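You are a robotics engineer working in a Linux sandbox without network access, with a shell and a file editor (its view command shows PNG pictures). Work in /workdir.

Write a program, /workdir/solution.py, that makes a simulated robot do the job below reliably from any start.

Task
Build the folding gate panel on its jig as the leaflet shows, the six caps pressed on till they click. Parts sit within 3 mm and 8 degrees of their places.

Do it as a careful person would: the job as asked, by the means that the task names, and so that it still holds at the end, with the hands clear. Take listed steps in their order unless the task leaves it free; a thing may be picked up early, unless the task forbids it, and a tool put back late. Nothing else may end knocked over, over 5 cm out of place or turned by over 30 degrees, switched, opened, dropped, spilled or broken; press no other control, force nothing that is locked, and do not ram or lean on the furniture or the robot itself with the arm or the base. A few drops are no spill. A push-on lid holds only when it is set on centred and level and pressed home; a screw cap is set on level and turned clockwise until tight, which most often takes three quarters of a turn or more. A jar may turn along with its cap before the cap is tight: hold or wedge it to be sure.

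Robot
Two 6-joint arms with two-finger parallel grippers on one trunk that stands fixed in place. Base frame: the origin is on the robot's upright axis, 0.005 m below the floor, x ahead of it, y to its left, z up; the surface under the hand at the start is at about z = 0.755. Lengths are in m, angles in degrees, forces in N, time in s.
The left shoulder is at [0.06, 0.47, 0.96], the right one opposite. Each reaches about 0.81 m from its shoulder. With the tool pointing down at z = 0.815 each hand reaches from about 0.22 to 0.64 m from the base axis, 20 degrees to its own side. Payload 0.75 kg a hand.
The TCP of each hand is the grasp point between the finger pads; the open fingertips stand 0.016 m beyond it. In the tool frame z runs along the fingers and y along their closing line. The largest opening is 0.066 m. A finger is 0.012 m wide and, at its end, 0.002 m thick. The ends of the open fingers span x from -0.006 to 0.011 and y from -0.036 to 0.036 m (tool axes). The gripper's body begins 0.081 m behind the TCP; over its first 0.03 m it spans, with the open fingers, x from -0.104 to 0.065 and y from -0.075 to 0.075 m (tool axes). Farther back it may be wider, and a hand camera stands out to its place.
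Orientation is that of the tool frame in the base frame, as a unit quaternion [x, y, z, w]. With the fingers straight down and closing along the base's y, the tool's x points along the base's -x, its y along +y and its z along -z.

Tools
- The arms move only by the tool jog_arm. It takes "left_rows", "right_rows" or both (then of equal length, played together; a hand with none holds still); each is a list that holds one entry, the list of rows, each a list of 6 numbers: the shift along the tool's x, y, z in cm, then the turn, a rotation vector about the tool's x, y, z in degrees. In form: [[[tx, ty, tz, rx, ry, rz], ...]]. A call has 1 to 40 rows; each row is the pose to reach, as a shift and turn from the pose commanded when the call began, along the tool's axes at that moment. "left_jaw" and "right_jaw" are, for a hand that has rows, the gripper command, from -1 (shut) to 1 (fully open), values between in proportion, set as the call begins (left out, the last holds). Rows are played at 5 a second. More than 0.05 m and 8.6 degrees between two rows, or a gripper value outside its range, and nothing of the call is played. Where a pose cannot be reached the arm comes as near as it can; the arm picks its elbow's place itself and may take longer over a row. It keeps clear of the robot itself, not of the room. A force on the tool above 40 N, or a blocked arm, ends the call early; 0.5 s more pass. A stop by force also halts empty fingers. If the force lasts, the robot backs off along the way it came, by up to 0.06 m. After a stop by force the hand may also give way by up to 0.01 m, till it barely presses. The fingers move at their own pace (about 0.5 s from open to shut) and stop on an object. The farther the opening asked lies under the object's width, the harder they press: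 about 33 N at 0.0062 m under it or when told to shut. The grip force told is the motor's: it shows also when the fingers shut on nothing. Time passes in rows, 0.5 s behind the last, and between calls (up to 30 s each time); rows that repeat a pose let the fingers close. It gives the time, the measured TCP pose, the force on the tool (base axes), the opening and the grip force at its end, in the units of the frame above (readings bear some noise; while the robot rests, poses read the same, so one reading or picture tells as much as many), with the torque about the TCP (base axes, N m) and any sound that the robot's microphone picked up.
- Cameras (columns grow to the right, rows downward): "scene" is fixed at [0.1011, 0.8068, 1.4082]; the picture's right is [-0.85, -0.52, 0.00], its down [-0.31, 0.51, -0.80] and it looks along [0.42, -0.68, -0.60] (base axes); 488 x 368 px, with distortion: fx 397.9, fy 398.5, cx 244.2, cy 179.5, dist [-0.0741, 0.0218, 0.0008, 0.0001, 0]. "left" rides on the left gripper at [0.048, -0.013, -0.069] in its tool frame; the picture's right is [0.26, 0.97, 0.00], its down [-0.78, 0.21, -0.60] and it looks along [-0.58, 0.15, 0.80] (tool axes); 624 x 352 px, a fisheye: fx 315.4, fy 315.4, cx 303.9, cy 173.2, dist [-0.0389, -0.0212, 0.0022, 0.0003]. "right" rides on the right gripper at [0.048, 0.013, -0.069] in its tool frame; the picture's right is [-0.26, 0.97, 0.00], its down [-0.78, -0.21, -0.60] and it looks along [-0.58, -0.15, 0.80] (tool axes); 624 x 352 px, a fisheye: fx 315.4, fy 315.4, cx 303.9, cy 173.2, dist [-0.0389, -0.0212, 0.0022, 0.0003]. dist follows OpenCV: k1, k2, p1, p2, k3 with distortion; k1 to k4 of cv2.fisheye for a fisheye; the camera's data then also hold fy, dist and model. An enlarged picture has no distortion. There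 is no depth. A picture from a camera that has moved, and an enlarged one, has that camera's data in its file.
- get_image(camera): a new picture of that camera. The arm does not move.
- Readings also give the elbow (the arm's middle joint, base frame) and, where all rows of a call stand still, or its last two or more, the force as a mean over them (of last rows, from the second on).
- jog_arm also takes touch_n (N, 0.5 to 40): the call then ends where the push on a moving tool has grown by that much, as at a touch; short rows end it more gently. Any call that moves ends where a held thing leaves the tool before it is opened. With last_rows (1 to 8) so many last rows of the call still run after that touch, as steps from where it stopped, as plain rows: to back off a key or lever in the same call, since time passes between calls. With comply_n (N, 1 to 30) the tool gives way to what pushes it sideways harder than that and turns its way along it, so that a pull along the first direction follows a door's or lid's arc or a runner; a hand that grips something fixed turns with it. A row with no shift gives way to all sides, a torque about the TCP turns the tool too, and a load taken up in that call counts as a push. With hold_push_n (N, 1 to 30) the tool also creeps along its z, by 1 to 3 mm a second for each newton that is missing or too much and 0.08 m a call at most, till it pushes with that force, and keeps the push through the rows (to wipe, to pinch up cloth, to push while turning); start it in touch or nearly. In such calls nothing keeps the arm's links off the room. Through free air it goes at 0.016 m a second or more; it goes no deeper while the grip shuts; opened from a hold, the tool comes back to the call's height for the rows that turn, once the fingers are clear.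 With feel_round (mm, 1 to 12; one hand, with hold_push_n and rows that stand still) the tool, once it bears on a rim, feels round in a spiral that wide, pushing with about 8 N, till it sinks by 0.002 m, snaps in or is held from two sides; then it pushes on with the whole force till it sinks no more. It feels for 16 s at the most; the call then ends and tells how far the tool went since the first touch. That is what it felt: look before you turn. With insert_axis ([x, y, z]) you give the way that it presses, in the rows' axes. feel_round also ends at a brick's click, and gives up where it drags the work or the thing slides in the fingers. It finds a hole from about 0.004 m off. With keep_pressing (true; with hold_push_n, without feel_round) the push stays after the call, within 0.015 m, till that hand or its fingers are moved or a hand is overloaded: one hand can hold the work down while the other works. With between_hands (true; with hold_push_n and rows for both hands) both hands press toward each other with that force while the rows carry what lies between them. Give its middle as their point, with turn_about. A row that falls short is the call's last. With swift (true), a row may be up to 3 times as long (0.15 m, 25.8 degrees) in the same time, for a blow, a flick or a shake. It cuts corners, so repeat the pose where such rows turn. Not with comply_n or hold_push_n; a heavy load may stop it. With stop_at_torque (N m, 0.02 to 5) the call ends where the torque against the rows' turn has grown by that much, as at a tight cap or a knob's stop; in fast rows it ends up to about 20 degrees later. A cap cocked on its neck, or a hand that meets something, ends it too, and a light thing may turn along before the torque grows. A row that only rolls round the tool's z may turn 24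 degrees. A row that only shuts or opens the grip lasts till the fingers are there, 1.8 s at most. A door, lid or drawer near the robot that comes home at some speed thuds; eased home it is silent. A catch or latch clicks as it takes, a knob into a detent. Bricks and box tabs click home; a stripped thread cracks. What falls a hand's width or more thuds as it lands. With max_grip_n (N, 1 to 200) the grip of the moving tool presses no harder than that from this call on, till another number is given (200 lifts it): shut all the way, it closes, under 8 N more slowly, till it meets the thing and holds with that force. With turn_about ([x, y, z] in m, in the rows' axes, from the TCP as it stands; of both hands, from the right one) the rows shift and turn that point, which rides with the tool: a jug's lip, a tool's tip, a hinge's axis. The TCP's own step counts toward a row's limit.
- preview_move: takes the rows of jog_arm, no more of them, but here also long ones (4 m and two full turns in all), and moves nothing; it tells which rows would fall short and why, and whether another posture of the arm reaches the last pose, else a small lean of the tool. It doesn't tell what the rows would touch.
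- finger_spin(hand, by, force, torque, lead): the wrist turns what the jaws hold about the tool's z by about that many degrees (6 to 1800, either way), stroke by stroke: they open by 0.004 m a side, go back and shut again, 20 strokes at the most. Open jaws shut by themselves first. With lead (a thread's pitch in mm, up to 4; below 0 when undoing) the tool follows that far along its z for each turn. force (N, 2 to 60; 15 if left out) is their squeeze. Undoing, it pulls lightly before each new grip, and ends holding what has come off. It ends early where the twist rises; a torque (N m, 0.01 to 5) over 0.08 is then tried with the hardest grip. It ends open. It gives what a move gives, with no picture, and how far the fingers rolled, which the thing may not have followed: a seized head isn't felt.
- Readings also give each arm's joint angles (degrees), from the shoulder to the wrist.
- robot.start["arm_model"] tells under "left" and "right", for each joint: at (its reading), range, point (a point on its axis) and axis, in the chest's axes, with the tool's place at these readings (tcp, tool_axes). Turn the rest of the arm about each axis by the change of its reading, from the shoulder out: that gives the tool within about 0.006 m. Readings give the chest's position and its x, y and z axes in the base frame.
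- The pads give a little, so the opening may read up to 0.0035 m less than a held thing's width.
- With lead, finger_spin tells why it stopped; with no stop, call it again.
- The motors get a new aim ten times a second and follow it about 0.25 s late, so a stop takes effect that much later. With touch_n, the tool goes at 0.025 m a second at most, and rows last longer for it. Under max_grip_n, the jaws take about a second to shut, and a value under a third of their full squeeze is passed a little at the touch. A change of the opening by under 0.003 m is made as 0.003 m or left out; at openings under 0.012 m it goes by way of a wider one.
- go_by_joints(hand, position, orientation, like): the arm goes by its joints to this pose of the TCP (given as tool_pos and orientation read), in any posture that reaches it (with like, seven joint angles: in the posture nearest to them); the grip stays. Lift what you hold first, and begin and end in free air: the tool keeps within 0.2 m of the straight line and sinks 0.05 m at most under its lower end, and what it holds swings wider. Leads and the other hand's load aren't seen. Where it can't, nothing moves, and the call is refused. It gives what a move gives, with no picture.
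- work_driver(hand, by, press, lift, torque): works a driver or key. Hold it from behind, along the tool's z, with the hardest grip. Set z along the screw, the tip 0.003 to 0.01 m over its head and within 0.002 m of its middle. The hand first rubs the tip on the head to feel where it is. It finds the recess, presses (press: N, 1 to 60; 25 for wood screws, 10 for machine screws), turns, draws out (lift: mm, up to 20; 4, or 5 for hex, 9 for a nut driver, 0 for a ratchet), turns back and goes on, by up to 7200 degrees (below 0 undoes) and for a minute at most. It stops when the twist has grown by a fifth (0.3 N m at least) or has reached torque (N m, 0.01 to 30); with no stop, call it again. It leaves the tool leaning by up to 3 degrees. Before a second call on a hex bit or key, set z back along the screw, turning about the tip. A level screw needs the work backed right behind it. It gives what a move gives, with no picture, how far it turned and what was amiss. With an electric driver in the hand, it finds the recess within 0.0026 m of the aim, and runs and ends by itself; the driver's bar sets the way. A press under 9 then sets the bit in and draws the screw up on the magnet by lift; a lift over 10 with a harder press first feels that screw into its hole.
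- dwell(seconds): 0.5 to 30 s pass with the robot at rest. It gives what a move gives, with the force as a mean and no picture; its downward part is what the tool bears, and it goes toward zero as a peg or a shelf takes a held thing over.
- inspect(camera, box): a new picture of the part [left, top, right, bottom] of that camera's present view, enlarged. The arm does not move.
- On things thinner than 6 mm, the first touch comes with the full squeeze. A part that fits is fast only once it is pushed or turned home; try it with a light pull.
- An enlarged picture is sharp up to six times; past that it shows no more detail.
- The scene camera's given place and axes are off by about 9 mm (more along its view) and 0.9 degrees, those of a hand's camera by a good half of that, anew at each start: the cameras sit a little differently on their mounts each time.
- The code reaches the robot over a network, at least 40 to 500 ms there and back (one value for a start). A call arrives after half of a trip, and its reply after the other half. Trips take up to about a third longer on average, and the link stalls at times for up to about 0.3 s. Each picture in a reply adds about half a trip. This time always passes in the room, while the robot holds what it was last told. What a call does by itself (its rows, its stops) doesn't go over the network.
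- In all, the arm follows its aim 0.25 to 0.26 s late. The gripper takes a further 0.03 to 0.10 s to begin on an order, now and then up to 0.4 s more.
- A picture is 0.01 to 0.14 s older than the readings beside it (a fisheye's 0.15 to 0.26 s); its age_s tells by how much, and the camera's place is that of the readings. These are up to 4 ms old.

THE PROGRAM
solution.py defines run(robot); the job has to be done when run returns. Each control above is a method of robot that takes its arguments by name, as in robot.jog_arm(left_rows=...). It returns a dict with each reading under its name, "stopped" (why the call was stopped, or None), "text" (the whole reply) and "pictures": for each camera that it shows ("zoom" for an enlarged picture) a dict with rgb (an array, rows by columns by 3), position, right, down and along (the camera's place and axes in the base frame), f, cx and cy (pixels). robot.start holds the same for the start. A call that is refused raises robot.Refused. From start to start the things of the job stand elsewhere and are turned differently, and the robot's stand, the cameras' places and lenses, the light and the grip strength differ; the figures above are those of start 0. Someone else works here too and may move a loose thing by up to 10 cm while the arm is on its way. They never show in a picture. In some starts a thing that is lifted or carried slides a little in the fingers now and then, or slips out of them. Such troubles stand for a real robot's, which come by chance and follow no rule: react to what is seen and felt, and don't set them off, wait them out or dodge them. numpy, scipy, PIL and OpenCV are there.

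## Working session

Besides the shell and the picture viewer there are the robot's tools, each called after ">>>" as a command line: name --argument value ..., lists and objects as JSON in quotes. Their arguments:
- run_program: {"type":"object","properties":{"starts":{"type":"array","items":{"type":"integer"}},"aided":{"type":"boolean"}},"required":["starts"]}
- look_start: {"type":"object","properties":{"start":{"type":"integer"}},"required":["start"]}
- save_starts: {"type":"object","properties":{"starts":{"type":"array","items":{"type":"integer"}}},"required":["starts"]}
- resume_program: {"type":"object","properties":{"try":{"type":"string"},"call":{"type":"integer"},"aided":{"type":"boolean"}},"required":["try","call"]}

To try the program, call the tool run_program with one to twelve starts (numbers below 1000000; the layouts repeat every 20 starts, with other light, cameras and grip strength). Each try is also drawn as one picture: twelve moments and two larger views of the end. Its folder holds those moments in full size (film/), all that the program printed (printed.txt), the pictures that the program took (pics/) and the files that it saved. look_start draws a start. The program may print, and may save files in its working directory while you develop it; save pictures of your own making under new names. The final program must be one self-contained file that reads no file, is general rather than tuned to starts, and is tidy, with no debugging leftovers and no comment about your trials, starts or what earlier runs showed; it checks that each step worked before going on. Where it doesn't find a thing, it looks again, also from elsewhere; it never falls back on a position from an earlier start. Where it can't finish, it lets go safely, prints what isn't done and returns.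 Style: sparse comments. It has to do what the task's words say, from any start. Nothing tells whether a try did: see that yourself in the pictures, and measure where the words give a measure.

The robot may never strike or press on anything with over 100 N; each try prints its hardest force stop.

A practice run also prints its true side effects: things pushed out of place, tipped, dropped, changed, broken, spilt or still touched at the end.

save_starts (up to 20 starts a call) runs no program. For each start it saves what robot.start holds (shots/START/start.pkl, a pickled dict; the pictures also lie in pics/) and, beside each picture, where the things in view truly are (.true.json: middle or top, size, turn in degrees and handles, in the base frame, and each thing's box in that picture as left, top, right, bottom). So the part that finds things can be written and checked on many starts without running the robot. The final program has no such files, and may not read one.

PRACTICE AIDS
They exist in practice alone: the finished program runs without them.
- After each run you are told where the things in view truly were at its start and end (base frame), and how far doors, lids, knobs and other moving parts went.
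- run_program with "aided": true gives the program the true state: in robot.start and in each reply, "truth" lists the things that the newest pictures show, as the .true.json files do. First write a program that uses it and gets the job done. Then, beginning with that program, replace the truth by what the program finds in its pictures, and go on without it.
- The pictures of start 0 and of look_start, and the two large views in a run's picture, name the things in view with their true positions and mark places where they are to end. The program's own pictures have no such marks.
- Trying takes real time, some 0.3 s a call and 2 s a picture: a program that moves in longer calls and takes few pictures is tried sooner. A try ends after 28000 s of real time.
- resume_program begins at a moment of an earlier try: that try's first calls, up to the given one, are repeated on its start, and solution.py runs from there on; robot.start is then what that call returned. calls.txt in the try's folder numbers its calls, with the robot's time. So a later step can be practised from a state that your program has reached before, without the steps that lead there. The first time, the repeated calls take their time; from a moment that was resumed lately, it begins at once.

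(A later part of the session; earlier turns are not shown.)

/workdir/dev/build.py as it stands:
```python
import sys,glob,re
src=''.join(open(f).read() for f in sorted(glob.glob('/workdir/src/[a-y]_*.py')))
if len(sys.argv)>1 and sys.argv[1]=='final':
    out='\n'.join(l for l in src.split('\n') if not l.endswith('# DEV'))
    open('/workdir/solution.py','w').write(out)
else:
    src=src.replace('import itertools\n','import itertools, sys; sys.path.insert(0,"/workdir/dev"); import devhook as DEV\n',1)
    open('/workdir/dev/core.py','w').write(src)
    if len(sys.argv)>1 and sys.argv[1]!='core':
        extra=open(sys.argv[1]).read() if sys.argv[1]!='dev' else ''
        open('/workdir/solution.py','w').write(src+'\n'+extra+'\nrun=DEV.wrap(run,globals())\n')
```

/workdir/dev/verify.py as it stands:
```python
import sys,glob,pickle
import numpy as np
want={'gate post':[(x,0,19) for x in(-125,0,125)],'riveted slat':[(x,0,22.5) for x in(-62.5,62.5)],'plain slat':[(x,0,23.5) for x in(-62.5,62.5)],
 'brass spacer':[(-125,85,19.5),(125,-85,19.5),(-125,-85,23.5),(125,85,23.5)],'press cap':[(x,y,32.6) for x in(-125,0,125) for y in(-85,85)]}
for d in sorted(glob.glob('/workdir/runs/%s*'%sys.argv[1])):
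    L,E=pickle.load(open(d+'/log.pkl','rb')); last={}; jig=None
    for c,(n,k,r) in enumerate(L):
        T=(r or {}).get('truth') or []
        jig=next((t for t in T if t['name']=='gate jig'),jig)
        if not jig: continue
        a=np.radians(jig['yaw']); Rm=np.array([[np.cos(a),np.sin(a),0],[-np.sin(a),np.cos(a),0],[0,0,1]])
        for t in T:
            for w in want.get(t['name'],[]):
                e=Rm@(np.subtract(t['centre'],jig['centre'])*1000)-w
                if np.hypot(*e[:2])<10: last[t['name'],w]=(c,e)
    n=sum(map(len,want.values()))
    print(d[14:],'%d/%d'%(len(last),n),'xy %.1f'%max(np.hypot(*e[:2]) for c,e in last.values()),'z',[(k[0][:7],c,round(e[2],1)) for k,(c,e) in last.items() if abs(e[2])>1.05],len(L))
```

>>> run_program --starts '[70006,70019,80000,80001,80003,80005,80007,80008,80010,80011,80015,80017]' --aided true

```text
start 70006: the program ran to its end; ended at 1724 s after 963 calls; force stops 0; side effects: none; picture: runs/054_start70006/film.png
truly, at the start (base frame, m): gate jig middle [0.523, 0.059, 0.764], turned -80.0 degrees; gate post middle [0.485, 0.393, 0.78], turned -105.0 degrees; gate post middle [0.498, 0.439, 0.78], turned -105.0 degrees; gate post middle [0.51, 0.486, 0.78], turned -105.0 degrees; riveted slat middle [0.547, -0.175, 0.78], turned -83.0 degrees; plain slat middle [0.542, -0.135, 0.777], turned -83.0 degrees; riveted slat middle [0.557, -0.257, 0.78], turned -83.0 degrees; plain slat middle [0.552, -0.216, 0.777], turned -83.0 degrees; brass spacer middle [0.383, 0.358, 0.776], turned -105.0 degrees; brass spacer middle [0.441, 0.342, 0.776], turned -105.0 degrees; brass spacer middle [0.499, 0.327, 0.776], turned -105.0 degrees; brass spacer middle [0.557, 0.312, 0.776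], turned -105.0 degrees; press cap middle [0.46, -0.325, 0.772], turned 7.0 degrees; press cap middle [0.502, -0.32, 0.772], turned 7.0 degrees; press cap middle [0.543, -0.315, 0.772], turned 7.0 degrees; press cap middle [0.585, -0.31, 0.772], turned 7.0 degrees
truly, at the end (base frame, m): gate jig middle [0.522, 0.059, 0.764], turned -80.0 degrees; gate post middle [0.543, -0.065, 0.783], turned 100.0 degrees; gate post middle [0.501, 0.182, 0.783], turned 100.0 degrees; gate post middle [0.522, 0.058, 0.783], turned 100.0 degrees; riveted slat middle [0.512, 0.12, 0.787], turned 63.0 degrees; plain slat middle [0.511, 0.12, 0.788], turned -44.0 degrees; riveted slat middle [0.533, -0.003, 0.787], turned 63.0 degrees; plain slat middle [0.533, -0.003, 0.788], turned -44.0 degrees; brass spacer middle [0.459, -0.08, 0.784], turned -58.0 degrees; brass spacer middle [0.584, 0.196, 0.784], turned 163.0 degrees; press cap middle [0.417, 0.168, 0.797], turned 132.0 degrees; press cap middle [0.585, 0.197, 0.797], turned 48.0 degrees; press cap middle [0.627, -0.05, 0.797], turned -27.0 degrees; press cap middle [0.606, 0.073, 0.797], turned 79.0 degrees; press cap middle [0.438, 0.044, 0.797], turned 115.0 degrees; press cap middle [0.46, -0.079, 0.797], turned 42.0 degrees
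Trying again: the riveted slat slipped out.
The panel is built and all six caps have clicked.
real 3567 s cpu 178 s

start 70019: the program ran to its end; ended at 1351 s after 803 calls; force stops 0; side effects: none; picture: runs/054_start70019/film.png
truly, at the start (base frame, m): gate jig middle [0.453, 0.021, 0.75], turned -85.0 degrees; gate post middle [0.414, 0.303, 0.766], turned -74.0 degrees; gate post middle [0.401, 0.349, 0.766], turned -74.0 degrees; gate post middle [0.388, 0.396, 0.766], turned -74.0 degrees; riveted slat middle [0.454, -0.229, 0.766], turned -85.0 degrees; plain slat middle [0.451, -0.188, 0.763], turned -85.0 degrees; riveted slat middle [0.461, -0.31, 0.766], turned -85.0 degrees; plain slat middle [0.458, -0.27, 0.763], turned -85.0 degrees; brass spacer middle [0.343, 0.221, 0.762], turned -74.0 degrees; brass spacer middle [0.401, 0.237, 0.762], turned -74.0 degrees; brass spacer middle [0.459, 0.254, 0.762], turned -74.0 degrees; brass spacer middle [0.516, 0.27, 0.762], turned -74.0 degrees; press cap middle [0.518, -0.37, 0.758], turned -85.0 degrees; press cap middle [0.323, -0.323, 0.747], turned 24.0 degrees; press cap middle [0.445, -0.368, 0.758], turned 5.0 degrees; press cap middle [0.487, -0.364, 0.758], turned 5.0 degrees
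truly, at the end (base frame, m): gate jig middle [0.453, 0.021, 0.75], turned -85.0 degrees; gate post middle [0.443, 0.146, 0.769], turned 95.0 degrees; gate post middle [0.463, -0.104, 0.769], turned -85.0 degrees; gate post middle [0.453, 0.021, 0.769], turned 95.0 degrees; riveted slat middle [0.458, -0.041, 0.773], turned 58.0 degrees; plain slat middle [0.448, 0.083, 0.774], turned -49.0 degrees; riveted slat middle [0.448, 0.084, 0.773], turned -122.0 degrees; plain slat middle [0.458, -0.041, 0.774], turned 131.0 degrees; brass spacer middle [0.548, -0.097, 0.774], turned -96.0 degrees; brass spacer middle [0.527, 0.153, 0.77], turned -54.0 degrees; press cap middle [0.528, 0.153, 0.783], turned -25.0 degrees; press cap middle [0.548, -0.097, 0.783], turned -86.0 degrees; press cap middle [0.379, -0.111, 0.783], turned 45.0 degrees; press cap middle [0.538, 0.029, 0.783], turned -25.0 degrees; press cap middle [0.368, 0.014, 0.783], turned 2.0 degrees; press cap middle [0.358, 0.139, 0.783], turned 95.0 degrees
Trying again: the cap is not where it should be.
The panel is built and all six caps have clicked.
real 2487 s cpu 123 s

start 80000: the program ran to its end; ended at 1409 s after 860 calls; force stops 0; side effects: none; picture: runs/054_start80000/film.png
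truly, at the start (base frame, m): gate jig middle [0.495, 0.057, 0.766], turned 5.0 degrees; gate post middle [0.518, 0.383, 0.782], turned -62.0 degrees; gate post middle [0.495, 0.425, 0.782], turned -62.0 degrees; gate post middle [0.472, 0.467, 0.782], turned -62.0 degrees; riveted slat middle [0.558, -0.192, 0.781], turned -82.0 degrees; plain slat middle [0.553, -0.151, 0.778], turned -82.0 degrees; riveted slat middle [0.569, -0.273, 0.781], turned -82.0 degrees; plain slat middle [0.564, -0.233, 0.778], turned -82.0 degrees; brass spacer middle [0.467, 0.287, 0.777], turned -62.0 degrees; brass spacer middle [0.52, 0.316, 0.777], turned -62.0 degrees; brass spacer middle [0.573, 0.344, 0.777], turned -62.0 degrees; brass spacer middle [0.626, 0.373, 0.777], turned -62.0 degrees; press cap middle [0.463, -0.354, 0.773], turned 174.0 degrees; press cap middle [0.514, -0.337, 0.773], turned 8.0 degrees; press cap middle [0.548, -0.318, 0.773], turned 51.0 degrees; press cap middle [0.587, -0.315, 0.773], turned -26.0 degrees
truly, at the end (base frame, m): gate jig middle [0.495, 0.057, 0.766], turned 5.0 degrees; gate post middle [0.37, 0.045, 0.785], turned 5.0 degrees; gate post middle [0.495, 0.056, 0.785], turned 5.0 degrees; gate post middle [0.619, 0.067, 0.785], turned 5.0 degrees; riveted slat middle [0.557, 0.061, 0.788], turned -31.0 degrees; plain slat middle [0.556, 0.062, 0.789], turned -139.0 degrees; riveted slat middle [0.432, 0.051, 0.788], turned -31.0 degrees; plain slat middle [0.433, 0.051, 0.789], turned -139.0 degrees; brass spacer middle [0.611, 0.152, 0.789], turned -32.0 degrees; brass spacer middle [0.626, -0.017, 0.785], turned -34.0 degrees; brass spacer middle [0.362, 0.13, 0.785], turned -103.0 degrees; brass spacer middle [0.378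, -0.039, 0.789], turned -107.0 degrees; press cap middle [0.487, 0.141, 0.799], turned -146.0 degrees; press cap middle [0.378, -0.04, 0.799], turned 48.0 degrees; press cap middle [0.612, 0.152, 0.799], turned 81.0 degrees; press cap middle [0.627, -0.017, 0.799], turned -35.0 degrees
Trying again: the plain slat slipped out.
The panel is built and all six caps have clicked.
real 2580 s cpu 158 s

start 80001: the program ran to its end; ended at 1342 s after 711 calls; force stops 0; side effects: none; picture: runs/054_start80001/film.png
truly, at the start (base frame, m): gate jig middle [0.451, -0.649, 0.761], turned -146.0 degrees; gate post middle [0.732, -0.482, 0.777], turned -133.0 degrees; gate post middle [0.764, -0.447, 0.777], turned -133.0 degrees; gate post middle [0.797, -0.411, 0.777], turned -133.0 degrees; riveted slat middle [0.293, -0.852, 0.776], turned -137.0 degrees; plain slat middle [0.323, -0.824, 0.773], turned -137.0 degrees; riveted slat middle [0.232, -0.908, 0.776], turned -137.0 degrees; plain slat middle [0.262, -0.88, 0.773], turned -137.0 degrees; brass spacer middle [0.625, -0.465, 0.772], turned -133.0 degrees; brass spacer middle [0.669, -0.506, 0.772], turned -133.0 degrees; brass spacer middle [0.713, -0.546, 0.772], turned -133.0 degrees; brass spacer middle [0.757, -0.587, 0.772], turned -133.0 degrees; press cap middle [0.137, -0.809, 0.757], turned -103.0 degrees; press cap middle [0.109, -0.827, 0.757], turned -49.0 degrees; press cap middle [0.195, -0.918, 0.768], turned -177.0 degrees; press cap middle [0.206, -0.961, 0.768], turned -47.0 degrees
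truly, at the end (base frame, m): gate jig middle [0.451, -0.649, 0.761], turned -146.0 degrees; gate post middle [0.554, -0.579, 0.78], turned -146.0 degrees; gate post middle [0.45, -0.649, 0.78], turned -146.0 degrees; gate post middle [0.346, -0.718, 0.78], turned -146.0 degrees; riveted slat middle [0.398, -0.683, 0.783], turned -2.0 degrees; plain slat middle [0.398, -0.684, 0.784], turned -110.0 degrees; riveted slat middle [0.501, -0.614, 0.783], turned -3.0 degrees; plain slat middle [0.502, -0.614, 0.784], turned 70.0 degrees; brass spacer middle [0.299, -0.648, 0.78], turned 147.0 degrees; press cap middle [0.507, -0.509, 0.793], turned -111.0 degrees; press cap middle [0.601, -0.65, 0.793], turned 106.0 degrees; press cap middle [0.394, -0.789, 0.793], turned -167.0 degrees; press cap middle [0.497, -0.72, 0.793], turned 13.0 degrees; press cap middle [0.403, -0.578, 0.793], turned 32.0 degrees; press cap middle [0.299, -0.648, 0.793], turned 9.0 degrees
The panel is built and all six caps have clicked.
real 2539 s cpu 91 s

start 80003: the program ran to its end; ended at 1714 s after 973 calls; force stops 0; side effects: none; picture: runs/054_start80003/film.png
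truly, at the start (base frame, m): gate jig middle [0.533, 0.007, 0.755], turned -84.0 degrees; gate post middle [0.475, 0.312, 0.771], turned -102.0 degrees; gate post middle [0.485, 0.359, 0.771], turned -102.0 degrees; gate post middle [0.495, 0.406, 0.771], turned -102.0 degrees; riveted slat middle [0.538, -0.243, 0.77], turned -84.0 degrees; plain slat middle [0.534, -0.202, 0.767], turned -84.0 degrees; riveted slat middle [0.546, -0.324, 0.77], turned -84.0 degrees; plain slat middle [0.542, -0.284, 0.767], turned -84.0 degrees; brass spacer middle [0.375, 0.271, 0.766], turned -102.0 degrees; brass spacer middle [0.434, 0.259, 0.766], turned -102.0 degrees; brass spacer middle [0.493, 0.247, 0.766], turned -102.0 degrees; brass spacer middle [0.551, 0.235, 0.766], turned -102.0 degrees; press cap middle [0.408, -0.349, 0.751], turned -27.0 degrees; press cap middle [0.437, -0.385, 0.762], turned 80.0 degrees; press cap middle [0.543, -0.357, 0.762], turned 113.0 degrees; press cap middle [0.578, -0.361, 0.762], turned -170.0 degrees
truly, at the end (base frame, m): gate jig middle [0.533, 0.007, 0.755], turned -84.0 degrees; gate post middle [0.52, 0.131, 0.774], turned 96.0 degrees; gate post middle [0.533, 0.007, 0.774], turned 96.0 degrees; gate post middle [0.545, -0.118, 0.774], turned -84.0 degrees; riveted slat middle [0.539, -0.055, 0.777], turned 59.0 degrees; plain slat middle [0.526, 0.069, 0.778], turned -48.0 degrees; riveted slat middle [0.527, 0.069, 0.777], turned 60.0 degrees; plain slat middle [0.539, -0.055, 0.778], turned -48.0 degrees; brass spacer middle [0.629, -0.109, 0.778], turned 157.0 degrees; brass spacer middle [0.461, -0.126, 0.774], turned -51.0 degrees; brass spacer middle [0.435, 0.123, 0.778], turned -132.0 degrees; press cap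 middle [0.617, 0.016, 0.787], turned -109.0 degrees; press cap middle [0.448, -0.001, 0.787], turned 80.0 degrees; press cap middle [0.435, 0.123, 0.787], turned 123.0 degrees; press cap middle [0.63, -0.109, 0.787], turned 172.0 degrees; press cap middle [0.604, 0.14, 0.787], turned 128.0 degrees
Trying again: the post slipped out.
Trying again: the post is not where it should be.
Trying again: the riveted slat slipped out.
The panel is built and all six caps have clicked.
real 2969 s cpu 185 s

start 80005: the program ran to its end; ended at 1538 s after 840 calls; force stops 0; side effects: none; picture: runs/054_start80005/film.png
truly, at the start (base frame, m): gate jig middle [0.436, 0.0, 0.768], turned -20.0 degrees; gate post middle [0.438, 0.298, 0.784], turned -87.0 degrees; gate post middle [0.435, 0.346, 0.784], turned -87.0 degrees; gate post middle [0.433, 0.394, 0.784], turned -87.0 degrees; riveted slat middle [0.447, -0.249, 0.783], turned -88.0 degrees; plain slat middle [0.445, -0.208, 0.78], turned -88.0 degrees; riveted slat middle [0.45, -0.331, 0.783], turned -88.0 degrees; plain slat middle [0.449, -0.29, 0.78], turned -88.0 degrees; brass spacer middle [0.352, 0.233, 0.779], turned -87.0 degrees; brass spacer middle [0.412, 0.236, 0.779], turned -87.0 degrees; brass spacer middle [0.472, 0.24, 0.779], turned -87.0 degrees; brass spacer middle [0.532, 0.243, 0.779], turned -87.0 degrees; press cap middle [0.358, -0.403, 0.775], turned 63.0 degrees; press cap middle [0.389, -0.389, 0.775], turned 2.0 degrees; press cap middle [0.313, -0.383, 0.764], turned 138.0 degrees; press cap middle [0.473, -0.386, 0.775], turned 2.0 degrees
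truly, at the end (base frame, m): gate jig middle [0.436, 0.0, 0.768], turned -20.0 degrees; gate post middle [0.553, -0.043, 0.787], turned -20.0 degrees; gate post middle [0.318, 0.042, 0.787], turned -20.0 degrees; gate post middle [0.436, -0.001, 0.787], turned -20.0 degrees; riveted slat middle [0.376, 0.021, 0.79], turned 124.0 degrees; plain slat middle [0.495, -0.022, 0.791], turned 16.0 degrees; riveted slat middle [0.495, -0.022, 0.79], turned 124.0 degrees; plain slat middle [0.376, 0.021, 0.791], turned -163.0 degrees; brass spacer middle [0.347, 0.122, 0.787], turned -117.0 degrees; brass spacer middle [0.524, -0.123, 0.787], turned 145.0 degrees; brass spacer middle [0.583, 0.037, 0.791], turned -46.0 degrees; press cap middle [0.347, 0.122, 0.8], turned 33.0 degrees; press cap middle [0.407, -0.081, 0.8], turned 23.0 degrees; press cap middle [0.525, -0.123, 0.8], turned 51.0 degrees; press cap middle [0.464, 0.079, 0.8], turned -28.0 degrees; press cap middle [0.582, 0.037, 0.8], turned -140.0 degrees
Trying again: the post is not where it should be.
The panel is built and all six caps have clicked.
real 2958 s cpu 153 s

start 80007: the program ran to its end; ended at 1506 s after 833 calls; force stops 0; side effects: none; picture: runs/054_start80007/film.png
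truly, at the start (base frame, m): gate jig middle [0.482, 0.013, 0.761], turned -79.0 degrees; gate post middle [0.395, 0.307, 0.777], turned -73.0 degrees; gate post middle [0.381, 0.353, 0.777], turned -73.0 degrees; gate post middle [0.367, 0.399, 0.777], turned -73.0 degrees; riveted slat middle [0.509, -0.235, 0.777], turned -79.0 degrees; plain slat middle [0.501, -0.195, 0.774], turned -79.0 degrees; riveted slat middle [0.524, -0.316, 0.777], turned -79.0 degrees; plain slat middle [0.517, -0.276, 0.774], turned -79.0 degrees; brass spacer middle [0.326, 0.223, 0.773], turned -73.0 degrees; brass spacer middle [0.384, 0.241, 0.773], turned -73.0 degrees; brass spacer middle [0.441, 0.258, 0.773], turned -73.0 degrees; brass spacer middle [0.499, 0.276, 0.773], turned -73.0 degrees; press cap middle [0.432, -0.391, 0.769], turned 11.0 degrees; press cap middle [0.382, -0.298, 0.758], turned 130.0 degrees; press cap middle [0.476, -0.368, 0.769], turned -126.0 degrees; press cap middle [0.552, -0.379, 0.769], turned 31.0 degrees
truly, at the end (base frame, m): gate jig middle [0.482, 0.013, 0.761], turned -79.0 degrees; gate post middle [0.458, 0.135, 0.78], turned 101.0 degrees; gate post middle [0.505, -0.11, 0.78], turned -79.0 degrees; gate post middle [0.482, 0.013, 0.78], turned 101.0 degrees; riveted slat middle [0.471, 0.074, 0.784], turned 65.0 degrees; plain slat middle [0.47, 0.075, 0.785], turned -43.0 degrees; riveted slat middle [0.494, -0.048, 0.784], turned 65.0 degrees; plain slat middle [0.494, -0.048, 0.785], turned -43.0 degrees; brass spacer middle [0.589, -0.094, 0.785], turned -103.0 degrees; brass spacer middle [0.422, -0.126, 0.781], turned 177.0 degrees; press cap middle [0.566, 0.029, 0.794], turned 151.0 degrees; press cap middle [0.542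, 0.152, 0.794], turned 70.0 degrees; press cap middle [0.399, -0.002, 0.794], turned -56.0 degrees; press cap middle [0.375, 0.119, 0.794], turned 141.0 degrees; press cap middle [0.589, -0.094, 0.794], turned 61.0 degrees; press cap middle [0.422, -0.126, 0.794], turned 40.0 degrees
Trying again: the cap is not where it should be.
The panel is built and all six caps have clicked.
real 2741 s cpu 139 s

start 80008: the program ran to its end; ended at 1702 s after 908 calls; force stops 0; side effects: none; picture: runs/054_start80008/film.png
truly, at the start (base frame, m): gate jig middle [0.412, 0.003, 0.761], turned -87.0 degrees; gate post middle [0.34, 0.319, 0.777], turned -89.0 degrees; gate post middle [0.339, 0.367, 0.777], turned -89.0 degrees; gate post middle [0.339, 0.415, 0.777], turned -89.0 degrees; riveted slat middle [0.405, -0.247, 0.777], turned -87.0 degrees; plain slat middle [0.403, -0.206, 0.774], turned -87.0 degrees; riveted slat middle [0.409, -0.328, 0.777], turned -87.0 degrees; plain slat middle [0.407, -0.287, 0.774], turned -87.0 degrees; brass spacer middle [0.251, 0.257, 0.773], turned -89.0 degrees; brass spacer middle [0.311, 0.258, 0.773], turned -89.0 degrees; brass spacer middle [0.371, 0.259, 0.773], turned -89.0 degrees; brass spacer middle [0.431, 0.26, 0.773], turned -89.0 degrees; press cap middle [0.315, -0.364, 0.769], turned -164.0 degrees; press cap middle [0.349, -0.388, 0.769], turned 3.0 degrees; press cap middle [0.275, -0.401, 0.758], turned -88.0 degrees; press cap middle [0.426, -0.371, 0.769], turned -125.0 degrees
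truly, at the end (base frame, m): gate jig middle [0.412, 0.003, 0.761], turned -87.0 degrees; gate post middle [0.419, -0.121, 0.78], turned -87.0 degrees; gate post middle [0.412, 0.004, 0.78], turned 93.0 degrees; gate post middle [0.405, 0.128, 0.78], turned 93.0 degrees; riveted slat middle [0.416, -0.058, 0.784], turned 57.0 degrees; plain slat middle [0.416, -0.058, 0.785], turned 129.0 degrees; riveted slat middle [0.409, 0.066, 0.784], turned -123.0 degrees; plain slat middle [0.409, 0.066, 0.785], turned 129.0 degrees; brass spacer middle [0.504, -0.117, 0.785], turned -63.0 degrees; brass spacer middle [0.32, 0.124, 0.785], turned -89.0 degrees; brass spacer middle [0.49, 0.133, 0.781], turned -56.0 degrees; brass spacer middle [0.334, -0.126, 0.781], turned -48.0 degrees; press cap middle [0.497, 0.008, 0.794], turned 125.0 degrees; press cap middle [0.328, -0.001, 0.794], turned 24.0 degrees; press cap middle [0.334, -0.125, 0.794], turned -174.0 degrees; press cap middle [0.49, 0.132, 0.794], turned -56.0 degrees
Trying again: the cap lies another way round.
The panel is built and all six caps have clicked.
real 3360 s cpu 152 s

start 80010: the program ran to its end; ended at 1665 s after 902 calls; force stops 0; side effects: none; picture: runs/054_start80010/film.png
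truly, at the start (base frame, m): gate jig middle [0.539, 0.031, 0.759], turned -86.0 degrees; gate post middle [0.513, 0.35, 0.775], turned -105.0 degrees; gate post middle [0.526, 0.396, 0.775], turned -105.0 degrees; gate post middle [0.538, 0.442, 0.775], turned -105.0 degrees; riveted slat middle [0.537, -0.218, 0.774], turned -86.0 degrees; plain slat middle [0.534, -0.178, 0.771], turned -86.0 degrees; riveted slat middle [0.543, -0.3, 0.774], turned -86.0 degrees; plain slat middle [0.54, -0.259, 0.771], turned -86.0 degrees; brass spacer middle [0.411, 0.315, 0.77], turned -105.0 degrees; brass spacer middle [0.469, 0.299, 0.77], turned -105.0 degrees; brass spacer middle [0.527, 0.284, 0.77], turned -105.0 degrees; brass spacer middle [0.585, 0.268, 0.77], turned -105.0 degrees; press cap middle [0.404, -0.293, 0.755], turned 97.0 degrees; press cap middle [0.484, -0.361, 0.766], turned 4.0 degrees; press cap middle [0.601, -0.371, 0.766], turned -147.0 degrees; press cap middle [0.534, -0.36, 0.766], turned 32.0 degrees
truly, at the end (base frame, m): gate jig middle [0.54, 0.031, 0.759], turned -86.0 degrees; gate post middle [0.531, 0.156, 0.778], turned 94.0 degrees; gate post middle [0.54, 0.031, 0.778], turned -86.0 degrees; gate post middle [0.548, -0.094, 0.778], turned -86.0 degrees; riveted slat middle [0.535, 0.093, 0.781], turned 58.0 degrees; plain slat middle [0.544, -0.031, 0.782], turned -50.0 degrees; riveted slat middle [0.544, -0.032, 0.781], turned 58.0 degrees; plain slat middle [0.535, 0.093, 0.782], turned -50.0 degrees; brass spacer middle [0.464, -0.099, 0.778], turned 88.0 degrees; brass spacer middle [0.446, 0.15, 0.782], turned -105.0 degrees; brass spacer middle [0.633, -0.088, 0.782], turned -157.0 degrees; press cap middle [0.624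, 0.037, 0.791], turned 54.0 degrees; press cap middle [0.455, 0.025, 0.791], turned -16.0 degrees; press cap middle [0.633, -0.088, 0.791], turned -160.0 degrees; press cap middle [0.446, 0.149, 0.791], turned 110.0 degrees; press cap middle [0.616, 0.162, 0.791], turned -77.0 degrees
The panel is built and all six caps have clicked.
real 3119 s cpu 141 s

start 80011: the program ran to its end; ended at 1876 s after 967 calls; force stops 0; side effects: none; picture: runs/054_start80011/film.png
truly, at the start (base frame, m): gate jig middle [0.525, 0.083, 0.767], turned -78.0 degrees; gate post middle [0.447, 0.348, 0.783], turned -79.0 degrees; gate post middle [0.438, 0.395, 0.783], turned -79.0 degrees; gate post middle [0.429, 0.442, 0.783], turned -79.0 degrees; riveted slat middle [0.557, -0.165, 0.782], turned -78.0 degrees; plain slat middle [0.549, -0.125, 0.779], turned -78.0 degrees; riveted slat middle [0.575, -0.245, 0.782], turned -78.0 degrees; plain slat middle [0.566, -0.205, 0.779], turned -78.0 degrees; brass spacer middle [0.37, 0.272, 0.778], turned -79.0 degrees; brass spacer middle [0.429, 0.284, 0.778], turned -79.0 degrees; brass spacer middle [0.488, 0.295, 0.778], turned -79.0 degrees; brass spacer middle [0.547, 0.306, 0.778], turned -79.0 degrees; press cap middle [0.484, -0.322, 0.774], turned 12.0 degrees; press cap middle [0.525, -0.313, 0.774], turned 12.0 degrees; press cap middle [0.572, -0.324, 0.774], turned 61.0 degrees; press cap middle [0.616, -0.3, 0.774], turned -148.0 degrees
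truly, at the end (base frame, m): gate jig middle [0.525, 0.083, 0.767], turned -78.0 degrees; gate post middle [0.498, 0.205, 0.786], turned 102.0 degrees; gate post middle [0.55, -0.04, 0.786], turned 102.0 degrees; gate post middle [0.524, 0.082, 0.786], turned 102.0 degrees; riveted slat middle [0.511, 0.144, 0.789], turned 66.0 degrees; plain slat middle [0.511, 0.144, 0.79], turned -42.0 degrees; riveted slat middle [0.537, 0.021, 0.789], turned -114.0 degrees; plain slat middle [0.537, 0.022, 0.79], turned -42.0 degrees; brass spacer middle [0.633, -0.022, 0.79], turned -151.0 degrees; brass spacer middle [0.467, -0.058, 0.786], turned -29.0 degrees; brass spacer middle [0.581, 0.222, 0.786], turned -59.0 degrees; brass spacer middle [0.414, 0.187, 0.79], turned -75.0 degrees; press cap middle [0.467, -0.058, 0.8], turned 20.0 degrees; press cap middle [0.634, -0.022, 0.8], turned 93.0 degrees; press cap middle [0.415, 0.187, 0.8], turned 99.0 degrees; press cap middle [0.581, 0.222, 0.8], turned -68.0 degrees
Trying again: the cap is not where it should be.
The panel is built and all six caps have clicked.
real 3534 s cpu 185 s

start 80015: the program ran to its end; ended at 1317 s after 856 calls; force stops 0; side effects: none; picture: runs/054_start80015/film.png
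truly, at the start (base frame, m): gate jig middle [0.416, -0.041, 0.761], turned 14.0 degrees; gate post middle [0.473, 0.284, 0.777], turned -77.0 degrees; gate post middle [0.462, 0.331, 0.777], turned -77.0 degrees; gate post middle [0.451, 0.378, 0.777], turned -77.0 degrees; riveted slat middle [0.427, -0.275, 0.776], turned -89.0 degrees; plain slat middle [0.426, -0.234, 0.773], turned -89.0 degrees; riveted slat middle [0.428, -0.357, 0.776], turned -89.0 degrees; plain slat middle [0.428, -0.316, 0.773], turned -89.0 degrees; brass spacer middle [0.399, 0.205, 0.772], turned -77.0 degrees; brass spacer middle [0.457, 0.219, 0.772], turned -77.0 degrees; brass spacer middle [0.516, 0.233, 0.772], turned -77.0 degrees; brass spacer middle [0.574, 0.246, 0.772], turned -77.0 degrees; press cap middle [0.289, -0.284, 0.757], turned 64.0 degrees; press cap middle [0.365, -0.39, 0.768], turned 4.0 degrees; press cap middle [0.4, -0.431, 0.768], turned 123.0 degrees; press cap middle [0.45, -0.412, 0.768], turned 1.0 degrees
truly, at the end (base frame, m): gate jig middle [0.416, -0.042, 0.761], turned 15.0 degrees; gate post middle [0.296, -0.074, 0.78], turned -165.0 degrees; gate post middle [0.416, -0.042, 0.78], turned 15.0 degrees; gate post middle [0.537, -0.01, 0.78], turned 15.0 degrees; riveted slat middle [0.356, -0.058, 0.783], turned 158.0 degrees; plain slat middle [0.356, -0.058, 0.784], turned -129.0 degrees; riveted slat middle [0.477, -0.027, 0.783], turned 159.0 degrees; plain slat middle [0.477, -0.026, 0.784], turned 51.0 degrees; brass spacer middle [0.274, 0.008, 0.78], turned 65.0 degrees; brass spacer middle [0.559, -0.092, 0.78], turned -158.0 degrees; brass spacer middle [0.516, 0.072, 0.784], turned -96.0 degrees; press cap middle [0.438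, -0.124, 0.794], turned 13.0 degrees; press cap middle [0.559, -0.092, 0.794], turned -26.0 degrees; press cap middle [0.394, 0.04, 0.794], turned 133.0 degrees; press cap middle [0.318, -0.156, 0.794], turned 41.0 degrees; press cap middle [0.274, 0.009, 0.794], turned 67.0 degrees
Trying again: the post is not where it should be.
The panel is built and all six caps have clicked.
real 2444 s cpu 105 s

start 80017: the program ran to its end; ended at 1818 s after 945 calls; force stops 0; side effects: none; picture: runs/054_start80017/film.png
truly, at the start (base frame, m): gate jig middle [0.476, -0.079, 0.754], turned -93.0 degrees; gate post middle [0.483, 0.208, 0.77], turned -81.0 degrees; gate post middle [0.476, 0.255, 0.77], turned -81.0 degrees; gate post middle [0.469, 0.303, 0.77], turned -81.0 degrees; riveted slat middle [0.444, -0.327, 0.77], turned -93.0 degrees; plain slat middle [0.446, -0.286, 0.767], turned -93.0 degrees; riveted slat middle [0.44, -0.409, 0.77], turned -93.0 degrees; plain slat middle [0.442, -0.368, 0.767], turned -93.0 degrees; brass spacer middle [0.403, 0.135, 0.766], turned -81.0 degrees; brass spacer middle [0.463, 0.144, 0.766], turned -81.0 degrees; brass spacer middle [0.522, 0.153, 0.766], turned -81.0 degrees; brass spacer middle [0.581, 0.162, 0.766], turned -81.0 degrees; press cap middle [0.359, -0.437, 0.761], turned -16.0 degrees; press cap middle [0.387, -0.479, 0.761], turned 98.0 degrees; press cap middle [0.507, -0.489, 0.761], turned -162.0 degrees; press cap middle [0.304, -0.456, 0.751], turned 86.0 degrees
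truly, at the end (base frame, m): gate jig middle [0.476, -0.079, 0.754], turned -93.0 degrees; gate post middle [0.469, -0.205, 0.773], turned 87.0 degrees; gate post middle [0.481, 0.046, 0.773], turned 87.0 degrees; gate post middle [0.476, -0.079, 0.773], turned -93.0 degrees; riveted slat middle [0.479, -0.016, 0.777], turned -129.0 degrees; plain slat middle [0.473, -0.142, 0.778], turned 124.0 degrees; riveted slat middle [0.473, -0.142, 0.777], turned 51.0 degrees; plain slat middle [0.479, -0.016, 0.778], turned 124.0 degrees; brass spacer middle [0.385, -0.2, 0.774], turned -177.0 degrees; brass spacer middle [0.566, 0.042, 0.774], turned -31.0 degrees; brass spacer middle [0.554, -0.208, 0.778], turned -133.0 degrees; brass spacer middle [0.396, 0.05, 0.778], turned -168.0 degrees; press cap middle [0.566, 0.042, 0.787], turned -57.0 degrees; press cap middle [0.391, -0.075, 0.787], turned 129.0 degrees; press cap middle [0.554, -0.209, 0.787], turned -162.0 degrees; press cap middle [0.385, -0.201, 0.787], turned 30.0 degrees
Trying again: the cap lies another way round.
The panel is built and all six caps have clicked.
real 3176 s cpu 162 s
```

```bash
cd /workdir; cp -r src /tmp/src_054; python dev/verify.py 054; grep -c "heard snap" runs/054*/dev.txt | tr '\n' ' '; grep -c "PLAN press" runs/054*/dev.txt | cut -d: -f2 | tr '\n' ' '; python dev/build.py final; python dev/undef.py solution.py; awk 'length>120' solution.py | wc -l; grep -c DEV solution.py; wc -l solution.py; cp solution.py /tmp/final_055.py; cat src/a_geo.py
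```

```text
054_start70006 15/17 xy 1.5 z [] 964
054_start70019 15/17 xy 1.2 z [] 804
054_start80000 15/17 xy 1.5 z [] 861
054_start80001 15/17 xy 1.8 z [] 712
054_start80003 15/17 xy 1.7 z [] 974
054_start80005 15/17 xy 1.4 z [] 841
054_start80007 15/17 xy 1.3 z [] 834
054_start80008 15/17 xy 1.6 z [] 909
054_start80010 15/17 xy 0.9 z [] 903
054_start80011 15/17 xy 2.0 z [] 968
054_start80015 15/17 xy 1.3 z [] 857
054_start80017 15/17 xy 1.7 z [] 946
runs/054_start70006/dev.txt:6 runs/054_start70019/dev.txt:6 runs/054_start80000/dev.txt:6 runs/054_start80001/dev.txt:6 runs/054_start80003/dev.txt:6 runs/054_start80005/dev.txt:6 runs/054_start80007/dev.txt:6 runs/054_start80008/dev.txt:6 runs/054_start80010/dev.txt:6 runs/054_start80011/dev.txt:6 runs/054_start80015/dev.txt:6 runs/054_start80017/dev.txt:6 3 0 0 0 0 1 0 3 0 1 0 0 unused ['run'] []
0
0
2150 solution.py
"""Builds the folding gate panel on its jig. Lengths are in mm and angles in radians."""
import copy
import itertools

import cv2
import numpy as np
from numpy.linalg import inv, norm
from scipy.spatial import ConvexHull
from scipy.spatial.transform import Rotation

DEG = np.pi / 180


class Trouble(Exception):
    """A step did not work out."""


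class NoWay(Trouble):
    """A part lies where it cannot be fetched from."""


# ---------------------------------------------------------------- frames

def shift(x=0.0, y=0.0, z=0.0):
    p = np.stack(np.broadcast_arrays(x, y, z), -1)
    T = np.tile(np.eye(4), p.shape[:-1] + (1, 1))
    T[..., :3, 3] = p
    return T


def spin(axis, angle):
    i, j = {'x': (1, 2), 'y': (2, 0), 'z': (0, 1)}[axis]
    T = np.tile(np.eye(4), np.shape(angle) + (1, 1))
    T[..., i, i] = T[..., j, j] = np.cos(angle)
    T[..., j, i] = np.sin(angle)
    T[..., i, j] = -T[..., j, i]
    return T


def level(x, y, z, yaw=0.0):
    return shift(x, y, z) @ spin('z', yaw)


def raised(pose, height):
    return shift(z=height) @ pose


def yaw_of(T):
    return np.arctan2(T[..., 1, 0], T[..., 0, 0])


def twist(v):
    T = shift(*v[:3])
    T[:3, :3] = Rotation.from_rotvec(v[3:]).as_matrix()
    return T


def untwist(T):
    return np.concatenate([T[..., :3, 3], Rotation.from_matrix(T[..., :3, :3]).as_rotvec()], -1)


def apply(T, points):
    points = np.asarray(points, float)
    moved = points @ np.swapaxes(T[..., :3, :3], -1, -2)
    return moved + (T[..., :3, 3] if points.ndim == 1 else T[..., None, :3, 3])


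def wrap(angle, period=2 * np.pi):
    return (angle + period / 2) % period - period / 2


# ---------------------------------------------------------------- kinematics

SIDE = {'left': 1, 'right': -1}
SHOULDER = {hand: np.array([60.0, 470.0 * side, 960.0]) for hand, side in SIDE.items()}
UPPER_ARM, FOREARM = np.array([59.55, 0.0, 300.0]), 300.0
WRIST = 199.7
FLANGE = spin('y', 90 * DEG) @ shift(z=WRIST)
JOINT_MIN = np.array([-100, -100, -58, -171, 12, -171]) * DEG
JOINT_MAX = np.array([100, 67, 84, 171, 122, 171]) * DEG


def forward(hand, q):
    return (shift(*SHOULDER[hand]) @ spin('z', q[..., 0]) @ spin('y', q[..., 1]) @ shift(*UPPER_ARM)
            @ spin('y', q[..., 2]) @ shift(FOREARM) @ spin('x', q[..., 3]) @ spin('y', q[..., 4])
            @ spin('x', q[..., 5]) @ FLANGE)


def backward(hand, T):
    """Joint angles for tool poses, NaN where out of reach."""
    wrist = T @ inv(FLANGE)
    x, y, z = np.moveaxis(wrist[..., :3, 3] - SHOULDER[hand], -1, 0)
    out, upper = np.hypot(x, y), norm(UPPER_ARM)
    span = np.hypot(out, z)
    with np.errstate(invalid='ignore'):
        rise = np.arctan2(z, out) + np.arccos((upper ** 2 + span ** 2 - FOREARM ** 2) / (2 * upper * span))
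    waist, shoulder = np.arctan2(y, x), np.arctan2(UPPER_ARM[2], UPPER_ARM[0]) - rise
    pitch = -np.arctan2(z - upper * np.sin(rise), out - upper * np.cos(rise))
    M = spin('y', -pitch) @ spin('z', -waist) @ wrist
    return np.stack([waist, shoulder, pitch - shoulder, np.arctan2(M[..., 1, 0], -M[..., 2, 0]),
                     np.arccos(np.clip(M[..., 0, 0], -1, 1)), np.arctan2(M[..., 0, 1], M[..., 0, 2])], -1)


def joint_room(hand, q):
    """The least of: the joints' way to their ends, the hand's to the robot's body, the elbow's to past its side."""
    corners = apply(forward(hand, q), [[0, 0, 16], [-115, 0, -110], [65, 0, -90], [0, -75, -100], [0, 75, -100]])
    clear = np.minimum(norm((corners - SHOULDER[hand])[..., :2], axis=-1) - 100,
                       (corners * [1, SIDE[hand], 1] - [205, 640, 860]).max(-1))
    elbow = 80 - np.minimum(apply(spin('y', q[..., 1]), UPPER_ARM)[..., :1], 0) * np.sin(q[..., :1]) * SIDE[hand]
    return np.nan_to_num(np.concatenate([q - JOINT_MIN, JOINT_MAX - q, clear / 200, elbow / 200], -1), nan=-1).min(-1)


def jacobian(function, x, step=1e-5):
    """Motion of a pose in its own axes for each variable."""
    back = inv(function(x))
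    return np.stack([untwist(back @ function(x + d)) / step for d in np.eye(len(x)) * step], -1)


# ---------------------------------------------------------------- shapes

TABLE, WALNUT, PLY, GREEN, STEEL, ZINC, BRASS, BLACK, UNSEEN = range(9)
COLOURS = np.array([[150, 150, 150], [66, 53, 44], [110, 94, 74], [64, 129, 33], [88, 93, 98],
                    [112, 122, 131], [82, 64, 27], [29, 30, 33], [0, 0, 0]], float)
GLARING = np.array([[150, 150, 150], [84, 69, 58], [128, 111, 89], [130, 185, 100], [170, 172, 178],
                    [142, 152, 161], [215, 185, 110], [48, 49, 54], [0, 0, 0]], float)
DECK, NEST_TOP, TRAY = 14.5, 21.0, 10.5
PITCH, PIN_Y, PIN_TOP, HOLE_Y = 125.0, 85.0, 31.0, 105.4
POST_TOP, LAYER, CAP_TOP, SNAP = 14.0, 4.0, 14.0, 1.5


class Solid:
    """A convex solid with optional upright holes."""

    def __init__(self, points, stuff, holes=(), traced=True):
        self.points, self.stuff, self.holes = np.array(points, float), stuff, holes
        self.traced = traced and stuff != UNSEEN
        hull = ConvexHull(self.points)
        self.planes, face = np.unique(hull.equations.round(5) + 0.0, axis=0, return_inverse=True)
        self.edges = np.array([[*np.delete(hull.simplices[a], k), face[a], face[b]] for a in range(len(face))
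                               for k, b in enumerate(hull.neighbors[a]) if face[a] < face[b]])
        low, high = self.points.min(0), self.points.max(0)
        self.middle, self.radius = (low + high) / 2, norm(high - low) / 2
        self.rims = np.zeros((0, 2), int)
        for (x, y, r), z in itertools.product(holes, (low[2], high[2])):
            index = len(self.points) + np.arange(24)
            self.rims = np.r_[self.rims, np.c_[index, np.roll(index, 1)]]
            self.points = np.r_[self.points, turned([(r, z)], x, y)]

    def hit(self, eye, rays):
        depth, middle = np.full(len(rays), np.inf), self.middle - eye
        near = np.flatnonzero((rays @ middle) ** 2 > middle @ middle - self.radius ** 2)
        if len(near):
            rays = rays[near]
            slope = rays @ self.planes[:, :3].T + 1e-12
            t = -(self.planes[:, :3] @ eye + self.planes[:, 3]) / slope
            enter, leave = np.where(slope < 0, t, 0).max(1), np.where(slope > 0, t, 1e4).min(1)
            solid = enter < leave
            for x, y, r in self.holes:
                solid &= np.maximum(*[norm(eye[:2] + rays[:, :2] * t[:, None] - [x, y], axis=1)
                                      for t in (enter, leave)]) > r
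            depth[near[solid]] = enter[solid]
        return depth

    def outline(self, eye):
        facing = self.planes[:, :3] @ eye + self.planes[:, 3] > 0
        ends = np.r_[self.edges[facing[self.edges[:, 2]] != facing[self.edges[:, 3]], :2], self.rims]
        return self.points[ends[:, 0]], self.points[ends[:, 1]]


def turned(profile, x=0.0, y=0.0):
    return [[x + r * np.cos(a), y + r * np.sin(a), z] for r, z in profile for a in np.arange(24) * 15 * DEG]


def block(x0, x1, y0, y1, z0, z1, bevel=0.0):
    corners = itertools.product(((x0, 1), (x1, -1)), ((y0, 1), (y1, -1)), ((z0, 1), (z1, -1)))
    return [np.array(c)[:, 0] + bevel * np.array(c)[:, 1] * keep for c in corners for keep in 1 - np.eye(3)]


def jig_solids():
    """The deck and its nests, whose inner faces mirror the posts."""
    solids = [Solid(block(-150, 150, -125, 125, 0, DECK, 2.4), WALNUT)]
    for x, end, (a, b, stuff) in itertools.product((-PITCH, 0, PITCH), (-1, 1), ((1.8, 6.0, STEEL), (0, 1.8, UNSEEN))):
        wall = ((a, DECK), (b, DECK), (b, NEST_TOP), (a, min(NEST_TOP, 18.2 + 2 * a)))
        solids.append(Solid([[x + side * (9 + b), end * (111 + d), z] for side in (-1, 1) for d, z in wall], stuff))
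        solids += [Solid([[x + side * (9 + d), end * y, z] for y in (85, 111) for d, z in wall], stuff)
                   for side in (-1, 1)]
    return solids


def slat_solid(*holes):
    rim = [(8, 0), (8, LAYER)]
    return Solid(turned(rim, y=-HOLE_Y) + turned(rim, y=HOLE_Y), ZINC, [(0, y, 3.64) for y in holes])


SHAPES = {
    'jig': jig_solids(),
    'post tray': [Solid(block(-109.6, 109.6, -125, 125, 0, TRAY, 1), PLY)]
    + [Solid(turned([(6, TRAY), (6, 20)], 75, y), PLY, traced=False) for y in (-90, -30, 30, 90)],
    'slat tray': [Solid(block(-115, 115, -125, 125, 0, TRAY, 1), PLY)]
    + [Solid(block(-108, 48, y - 5, y + 5, TRAY, 20.5), PLY, traced=False) for y in (-60, 60)],
    'post': [Solid(block(-7.9, 7.9, -109.5, 109.5, 0, POST_TOP, 0.8), GREEN)]
    + [Solid(turned([(3, POST_TOP), (3, PIN_TOP - 1.3), (1.7, PIN_TOP)], y=y), STEEL) for y in (-PIN_Y, PIN_Y)],
    'riveted slat': [slat_solid(-HOLE_Y, HOLE_Y), Solid(turned([(2.9, LAYER), (2.9, 8.7), (1.75, 10)]), BRASS)],
    'plain slat': [slat_solid(-HOLE_Y, 0, HOLE_Y)],
    'spacer': [Solid(turned([(7.8, 0), (8.2, 0.4), (8.2, 3.6), (7.8, LAYER)]), BRASS, [(0, 0, 3.6)])],
    'cap': [Solid(turned([(7.65, 0), (7.65, 10.7), (5.7, CAP_TOP)]), BLACK)],
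}

# Sections of a finger: z, least and most x, inner and outer y beyond half the opening.
FINGER = np.array([[16, -1.85, 8.1, -0.15, 1.6], [-12, -11.7, 13.5, 2.5, 14], [-39, -21.5, 20.5, 5, 26],
                   [-44, -24.5, 23.7, 6.1, 30], [-81, -28, 24, 12, 30]])
TIPS = np.array([[3.0, 0, 15]])
PALM = [block(-38, 30, -75, 75, -130, -81), block(30, 65, -30, 30, -110, -73),
        [[x, y, z] for y in (-22, 22) for x, z in ((-38, -88), (-104, -99), (-115, -122), (-38, -150))],
        block(-35, 35, -35, 35, -230, -130)]


def finger_piece(sections, side, opening, grow=0.0):
    return [[x, side * (opening / 2 + y), z + grow] for z, x0, x1, y0, y1 in sections
            for x in (x0 - grow, x1 + grow) for y in (y0 - grow / 3, y1 + grow)]


def hand_solids(opening, traced=False):
    solids = [Solid(points, UNSEEN) for points in (PALM[0], PALM[2])]
    for side in (-1, 1):
        solids.append(Solid(finger_piece(FINGER[:2], side, opening), BLACK) if traced else
                      Solid(finger_piece(FINGER[:2], side, opening, 0.8), UNSEEN))
        solids += [Solid(finger_piece(sections, side, opening, grow), UNSEEN)
                   for sections, grow in ((FINGER[1:3], 1.5), (FINGER[2:], 0.6))]
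    return solids


def family(kind):
    return kind.split()[-1]


def is_bar(kind):
    return family(kind) in ('post', 'slat')


def headings(kind):
    return spin('z', np.arange(0, 360, 180 if is_bar(kind) else 30) * DEG)


def on_its_side(kind):
    """The ways in which a part may lie that has fallen over."""
    poses = headings(kind) @ shift(z=7.8) @ spin('y', 90 * DEG) @ shift(*-SHAPES[kind][0].middle)
    return poses[:0] if family(kind) == 'slat' else poses


class Body:
    """A thing in the map. The columns of `doubt` are the motions, in its own axes, that a picture may correct."""

    def __init__(self, kind, pose, solids=None):
        self.kind, self.pose, self.solids = kind, pose, solids or SHAPES[kind]
        self.doubt = np.zeros((6, 0))
        self.rides = False
        self.slot = None
        self.failures = self.moves = 0
        self.edges, self.match, self.detail = 0, 0.0, 0.0

    @property
    def place(self):
        return self.pose[:3, 3]

    @property
    def middle(self):
        return apply(self.pose, self.solids[0].middle)

    @property
    def upright(self):
        """The pose that it would have if it stood level, with the same middle."""
        return level(*self.middle - self.solids[0].middle, np.arctan2(-self.pose[0, 1], self.pose[1, 1]))

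    @property
    def toppled(self):
        return self.pose[2, 2] < 0.7

    @property
    def quality(self):
        return (self.match + self.detail) / 2

    @property
    def astray(self):
        return self.edges > 150 and self.match < 0.3

    def beyond(self, place):
        """How far a place lies outside the outline."""
        return (abs(apply(inv(self.pose), place)[:2]) - self.solids[0].points.max(0)[:2]).max()

    def bears(self, other):
        return self.beyond(other.place) < 0

    def loosen(self, across, upward=0.0):
        """Allows for a thing to lie elsewhere on its support."""
        turn = 0.01 if self.solids[0].radius > 20 else 0.08 * self.toppled
        doubt = np.zeros((6, 5))
        doubt[:3, :3] = self.pose[:3, :3].T * [across, across, upward]
        doubt[3, 3], doubt[3:, 4] = turn * upward, turn * across * self.pose[2, :3]
        self.doubt = doubt[:, doubt.any(0)]
        return self

    def slacken(self, tool, slip, swivel=0.0):
        """Allows for a held part to have slid, or swung about the fingertips."""
        seen = inv(self.pose) @ tool
        turns = np.c_[seen[:3, :3] * ([0.004, 0.02, 0.004] if is_bar(self.kind) else [0.002, 0.01, 0.002]),
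                      [0, 0, swivel]]
        swings = np.cross(apply(seen, TIPS[0]), turns.T).T
        slides = seen[:3, :3] * [0.9, 0.6, 0.6] * [[1], [1], [1 if is_bar(self.kind) or self.toppled else 0.4]]
        self.doubt = slip * np.block([[slides, swings], [np.zeros((3, 3)), turns]])
        return self
```

```bash
cd /workdir && grep -n "#" solution.py | grep -v -- "-----" | cut -c1-150; grep -n "open(\|pickle\|truth\|print(" solution.py; python -m pyflakes solution.py 2>&1 | head -5
```

```text
209:# Sections of a finger: z, least and most x, inner and outer y beyond half the opening.
382:                # Upright metal faces mirror what lies around them, so only their upper edges show.
453:        # Blur and bevels make a whole outline look a little wider or narrower, which must not pass for depth.
557:    # The map's place, then for each arm: joint offsets, sag, the shoulder's place and the tool's pose.
741:        # The waist's torque reads noisily, but it can be foretold from the commands.
1055:        # Dark wood differs from the fingers by little but its colour.
1134:        # The long sides of a bar fit wherever it lies along them, so its ends have to count too.
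1353:# The fingers' lowest corner over the foot of a part: as liked, and at most.
1356:# A part that is let go leaning like this falls on to its foot.
1577:        # Left to itself, a board trails behind its handle and turns as it does so.
1609:# Aims toward the shoulder and across. A part that bears on a pin drifts outward, so they begin on the near side.
1711:                # A thin part that lies flat is best taken with the fingertips on its support.
1915:            # A cap that binds is set on anew. One that slides up between the fingers is left to the fingertips.
2048:        # A click that came without a push counts once the cap has borne a whole push in silence.
1290:            print(f'Looking elsewhere: {trouble}.')
2128:                    print(f'Trying again: {trouble}.')
2138:                print(f'While withdrawing: {trouble}.')
2146:        print(f'Giving up: {trouble}.')
2149:    print('Not fitted: ' + ', '.join(f'{left.count(kind)} x {kind}' for kind in PARTS if kind in left)
python3.13: No module named pyflakes
```

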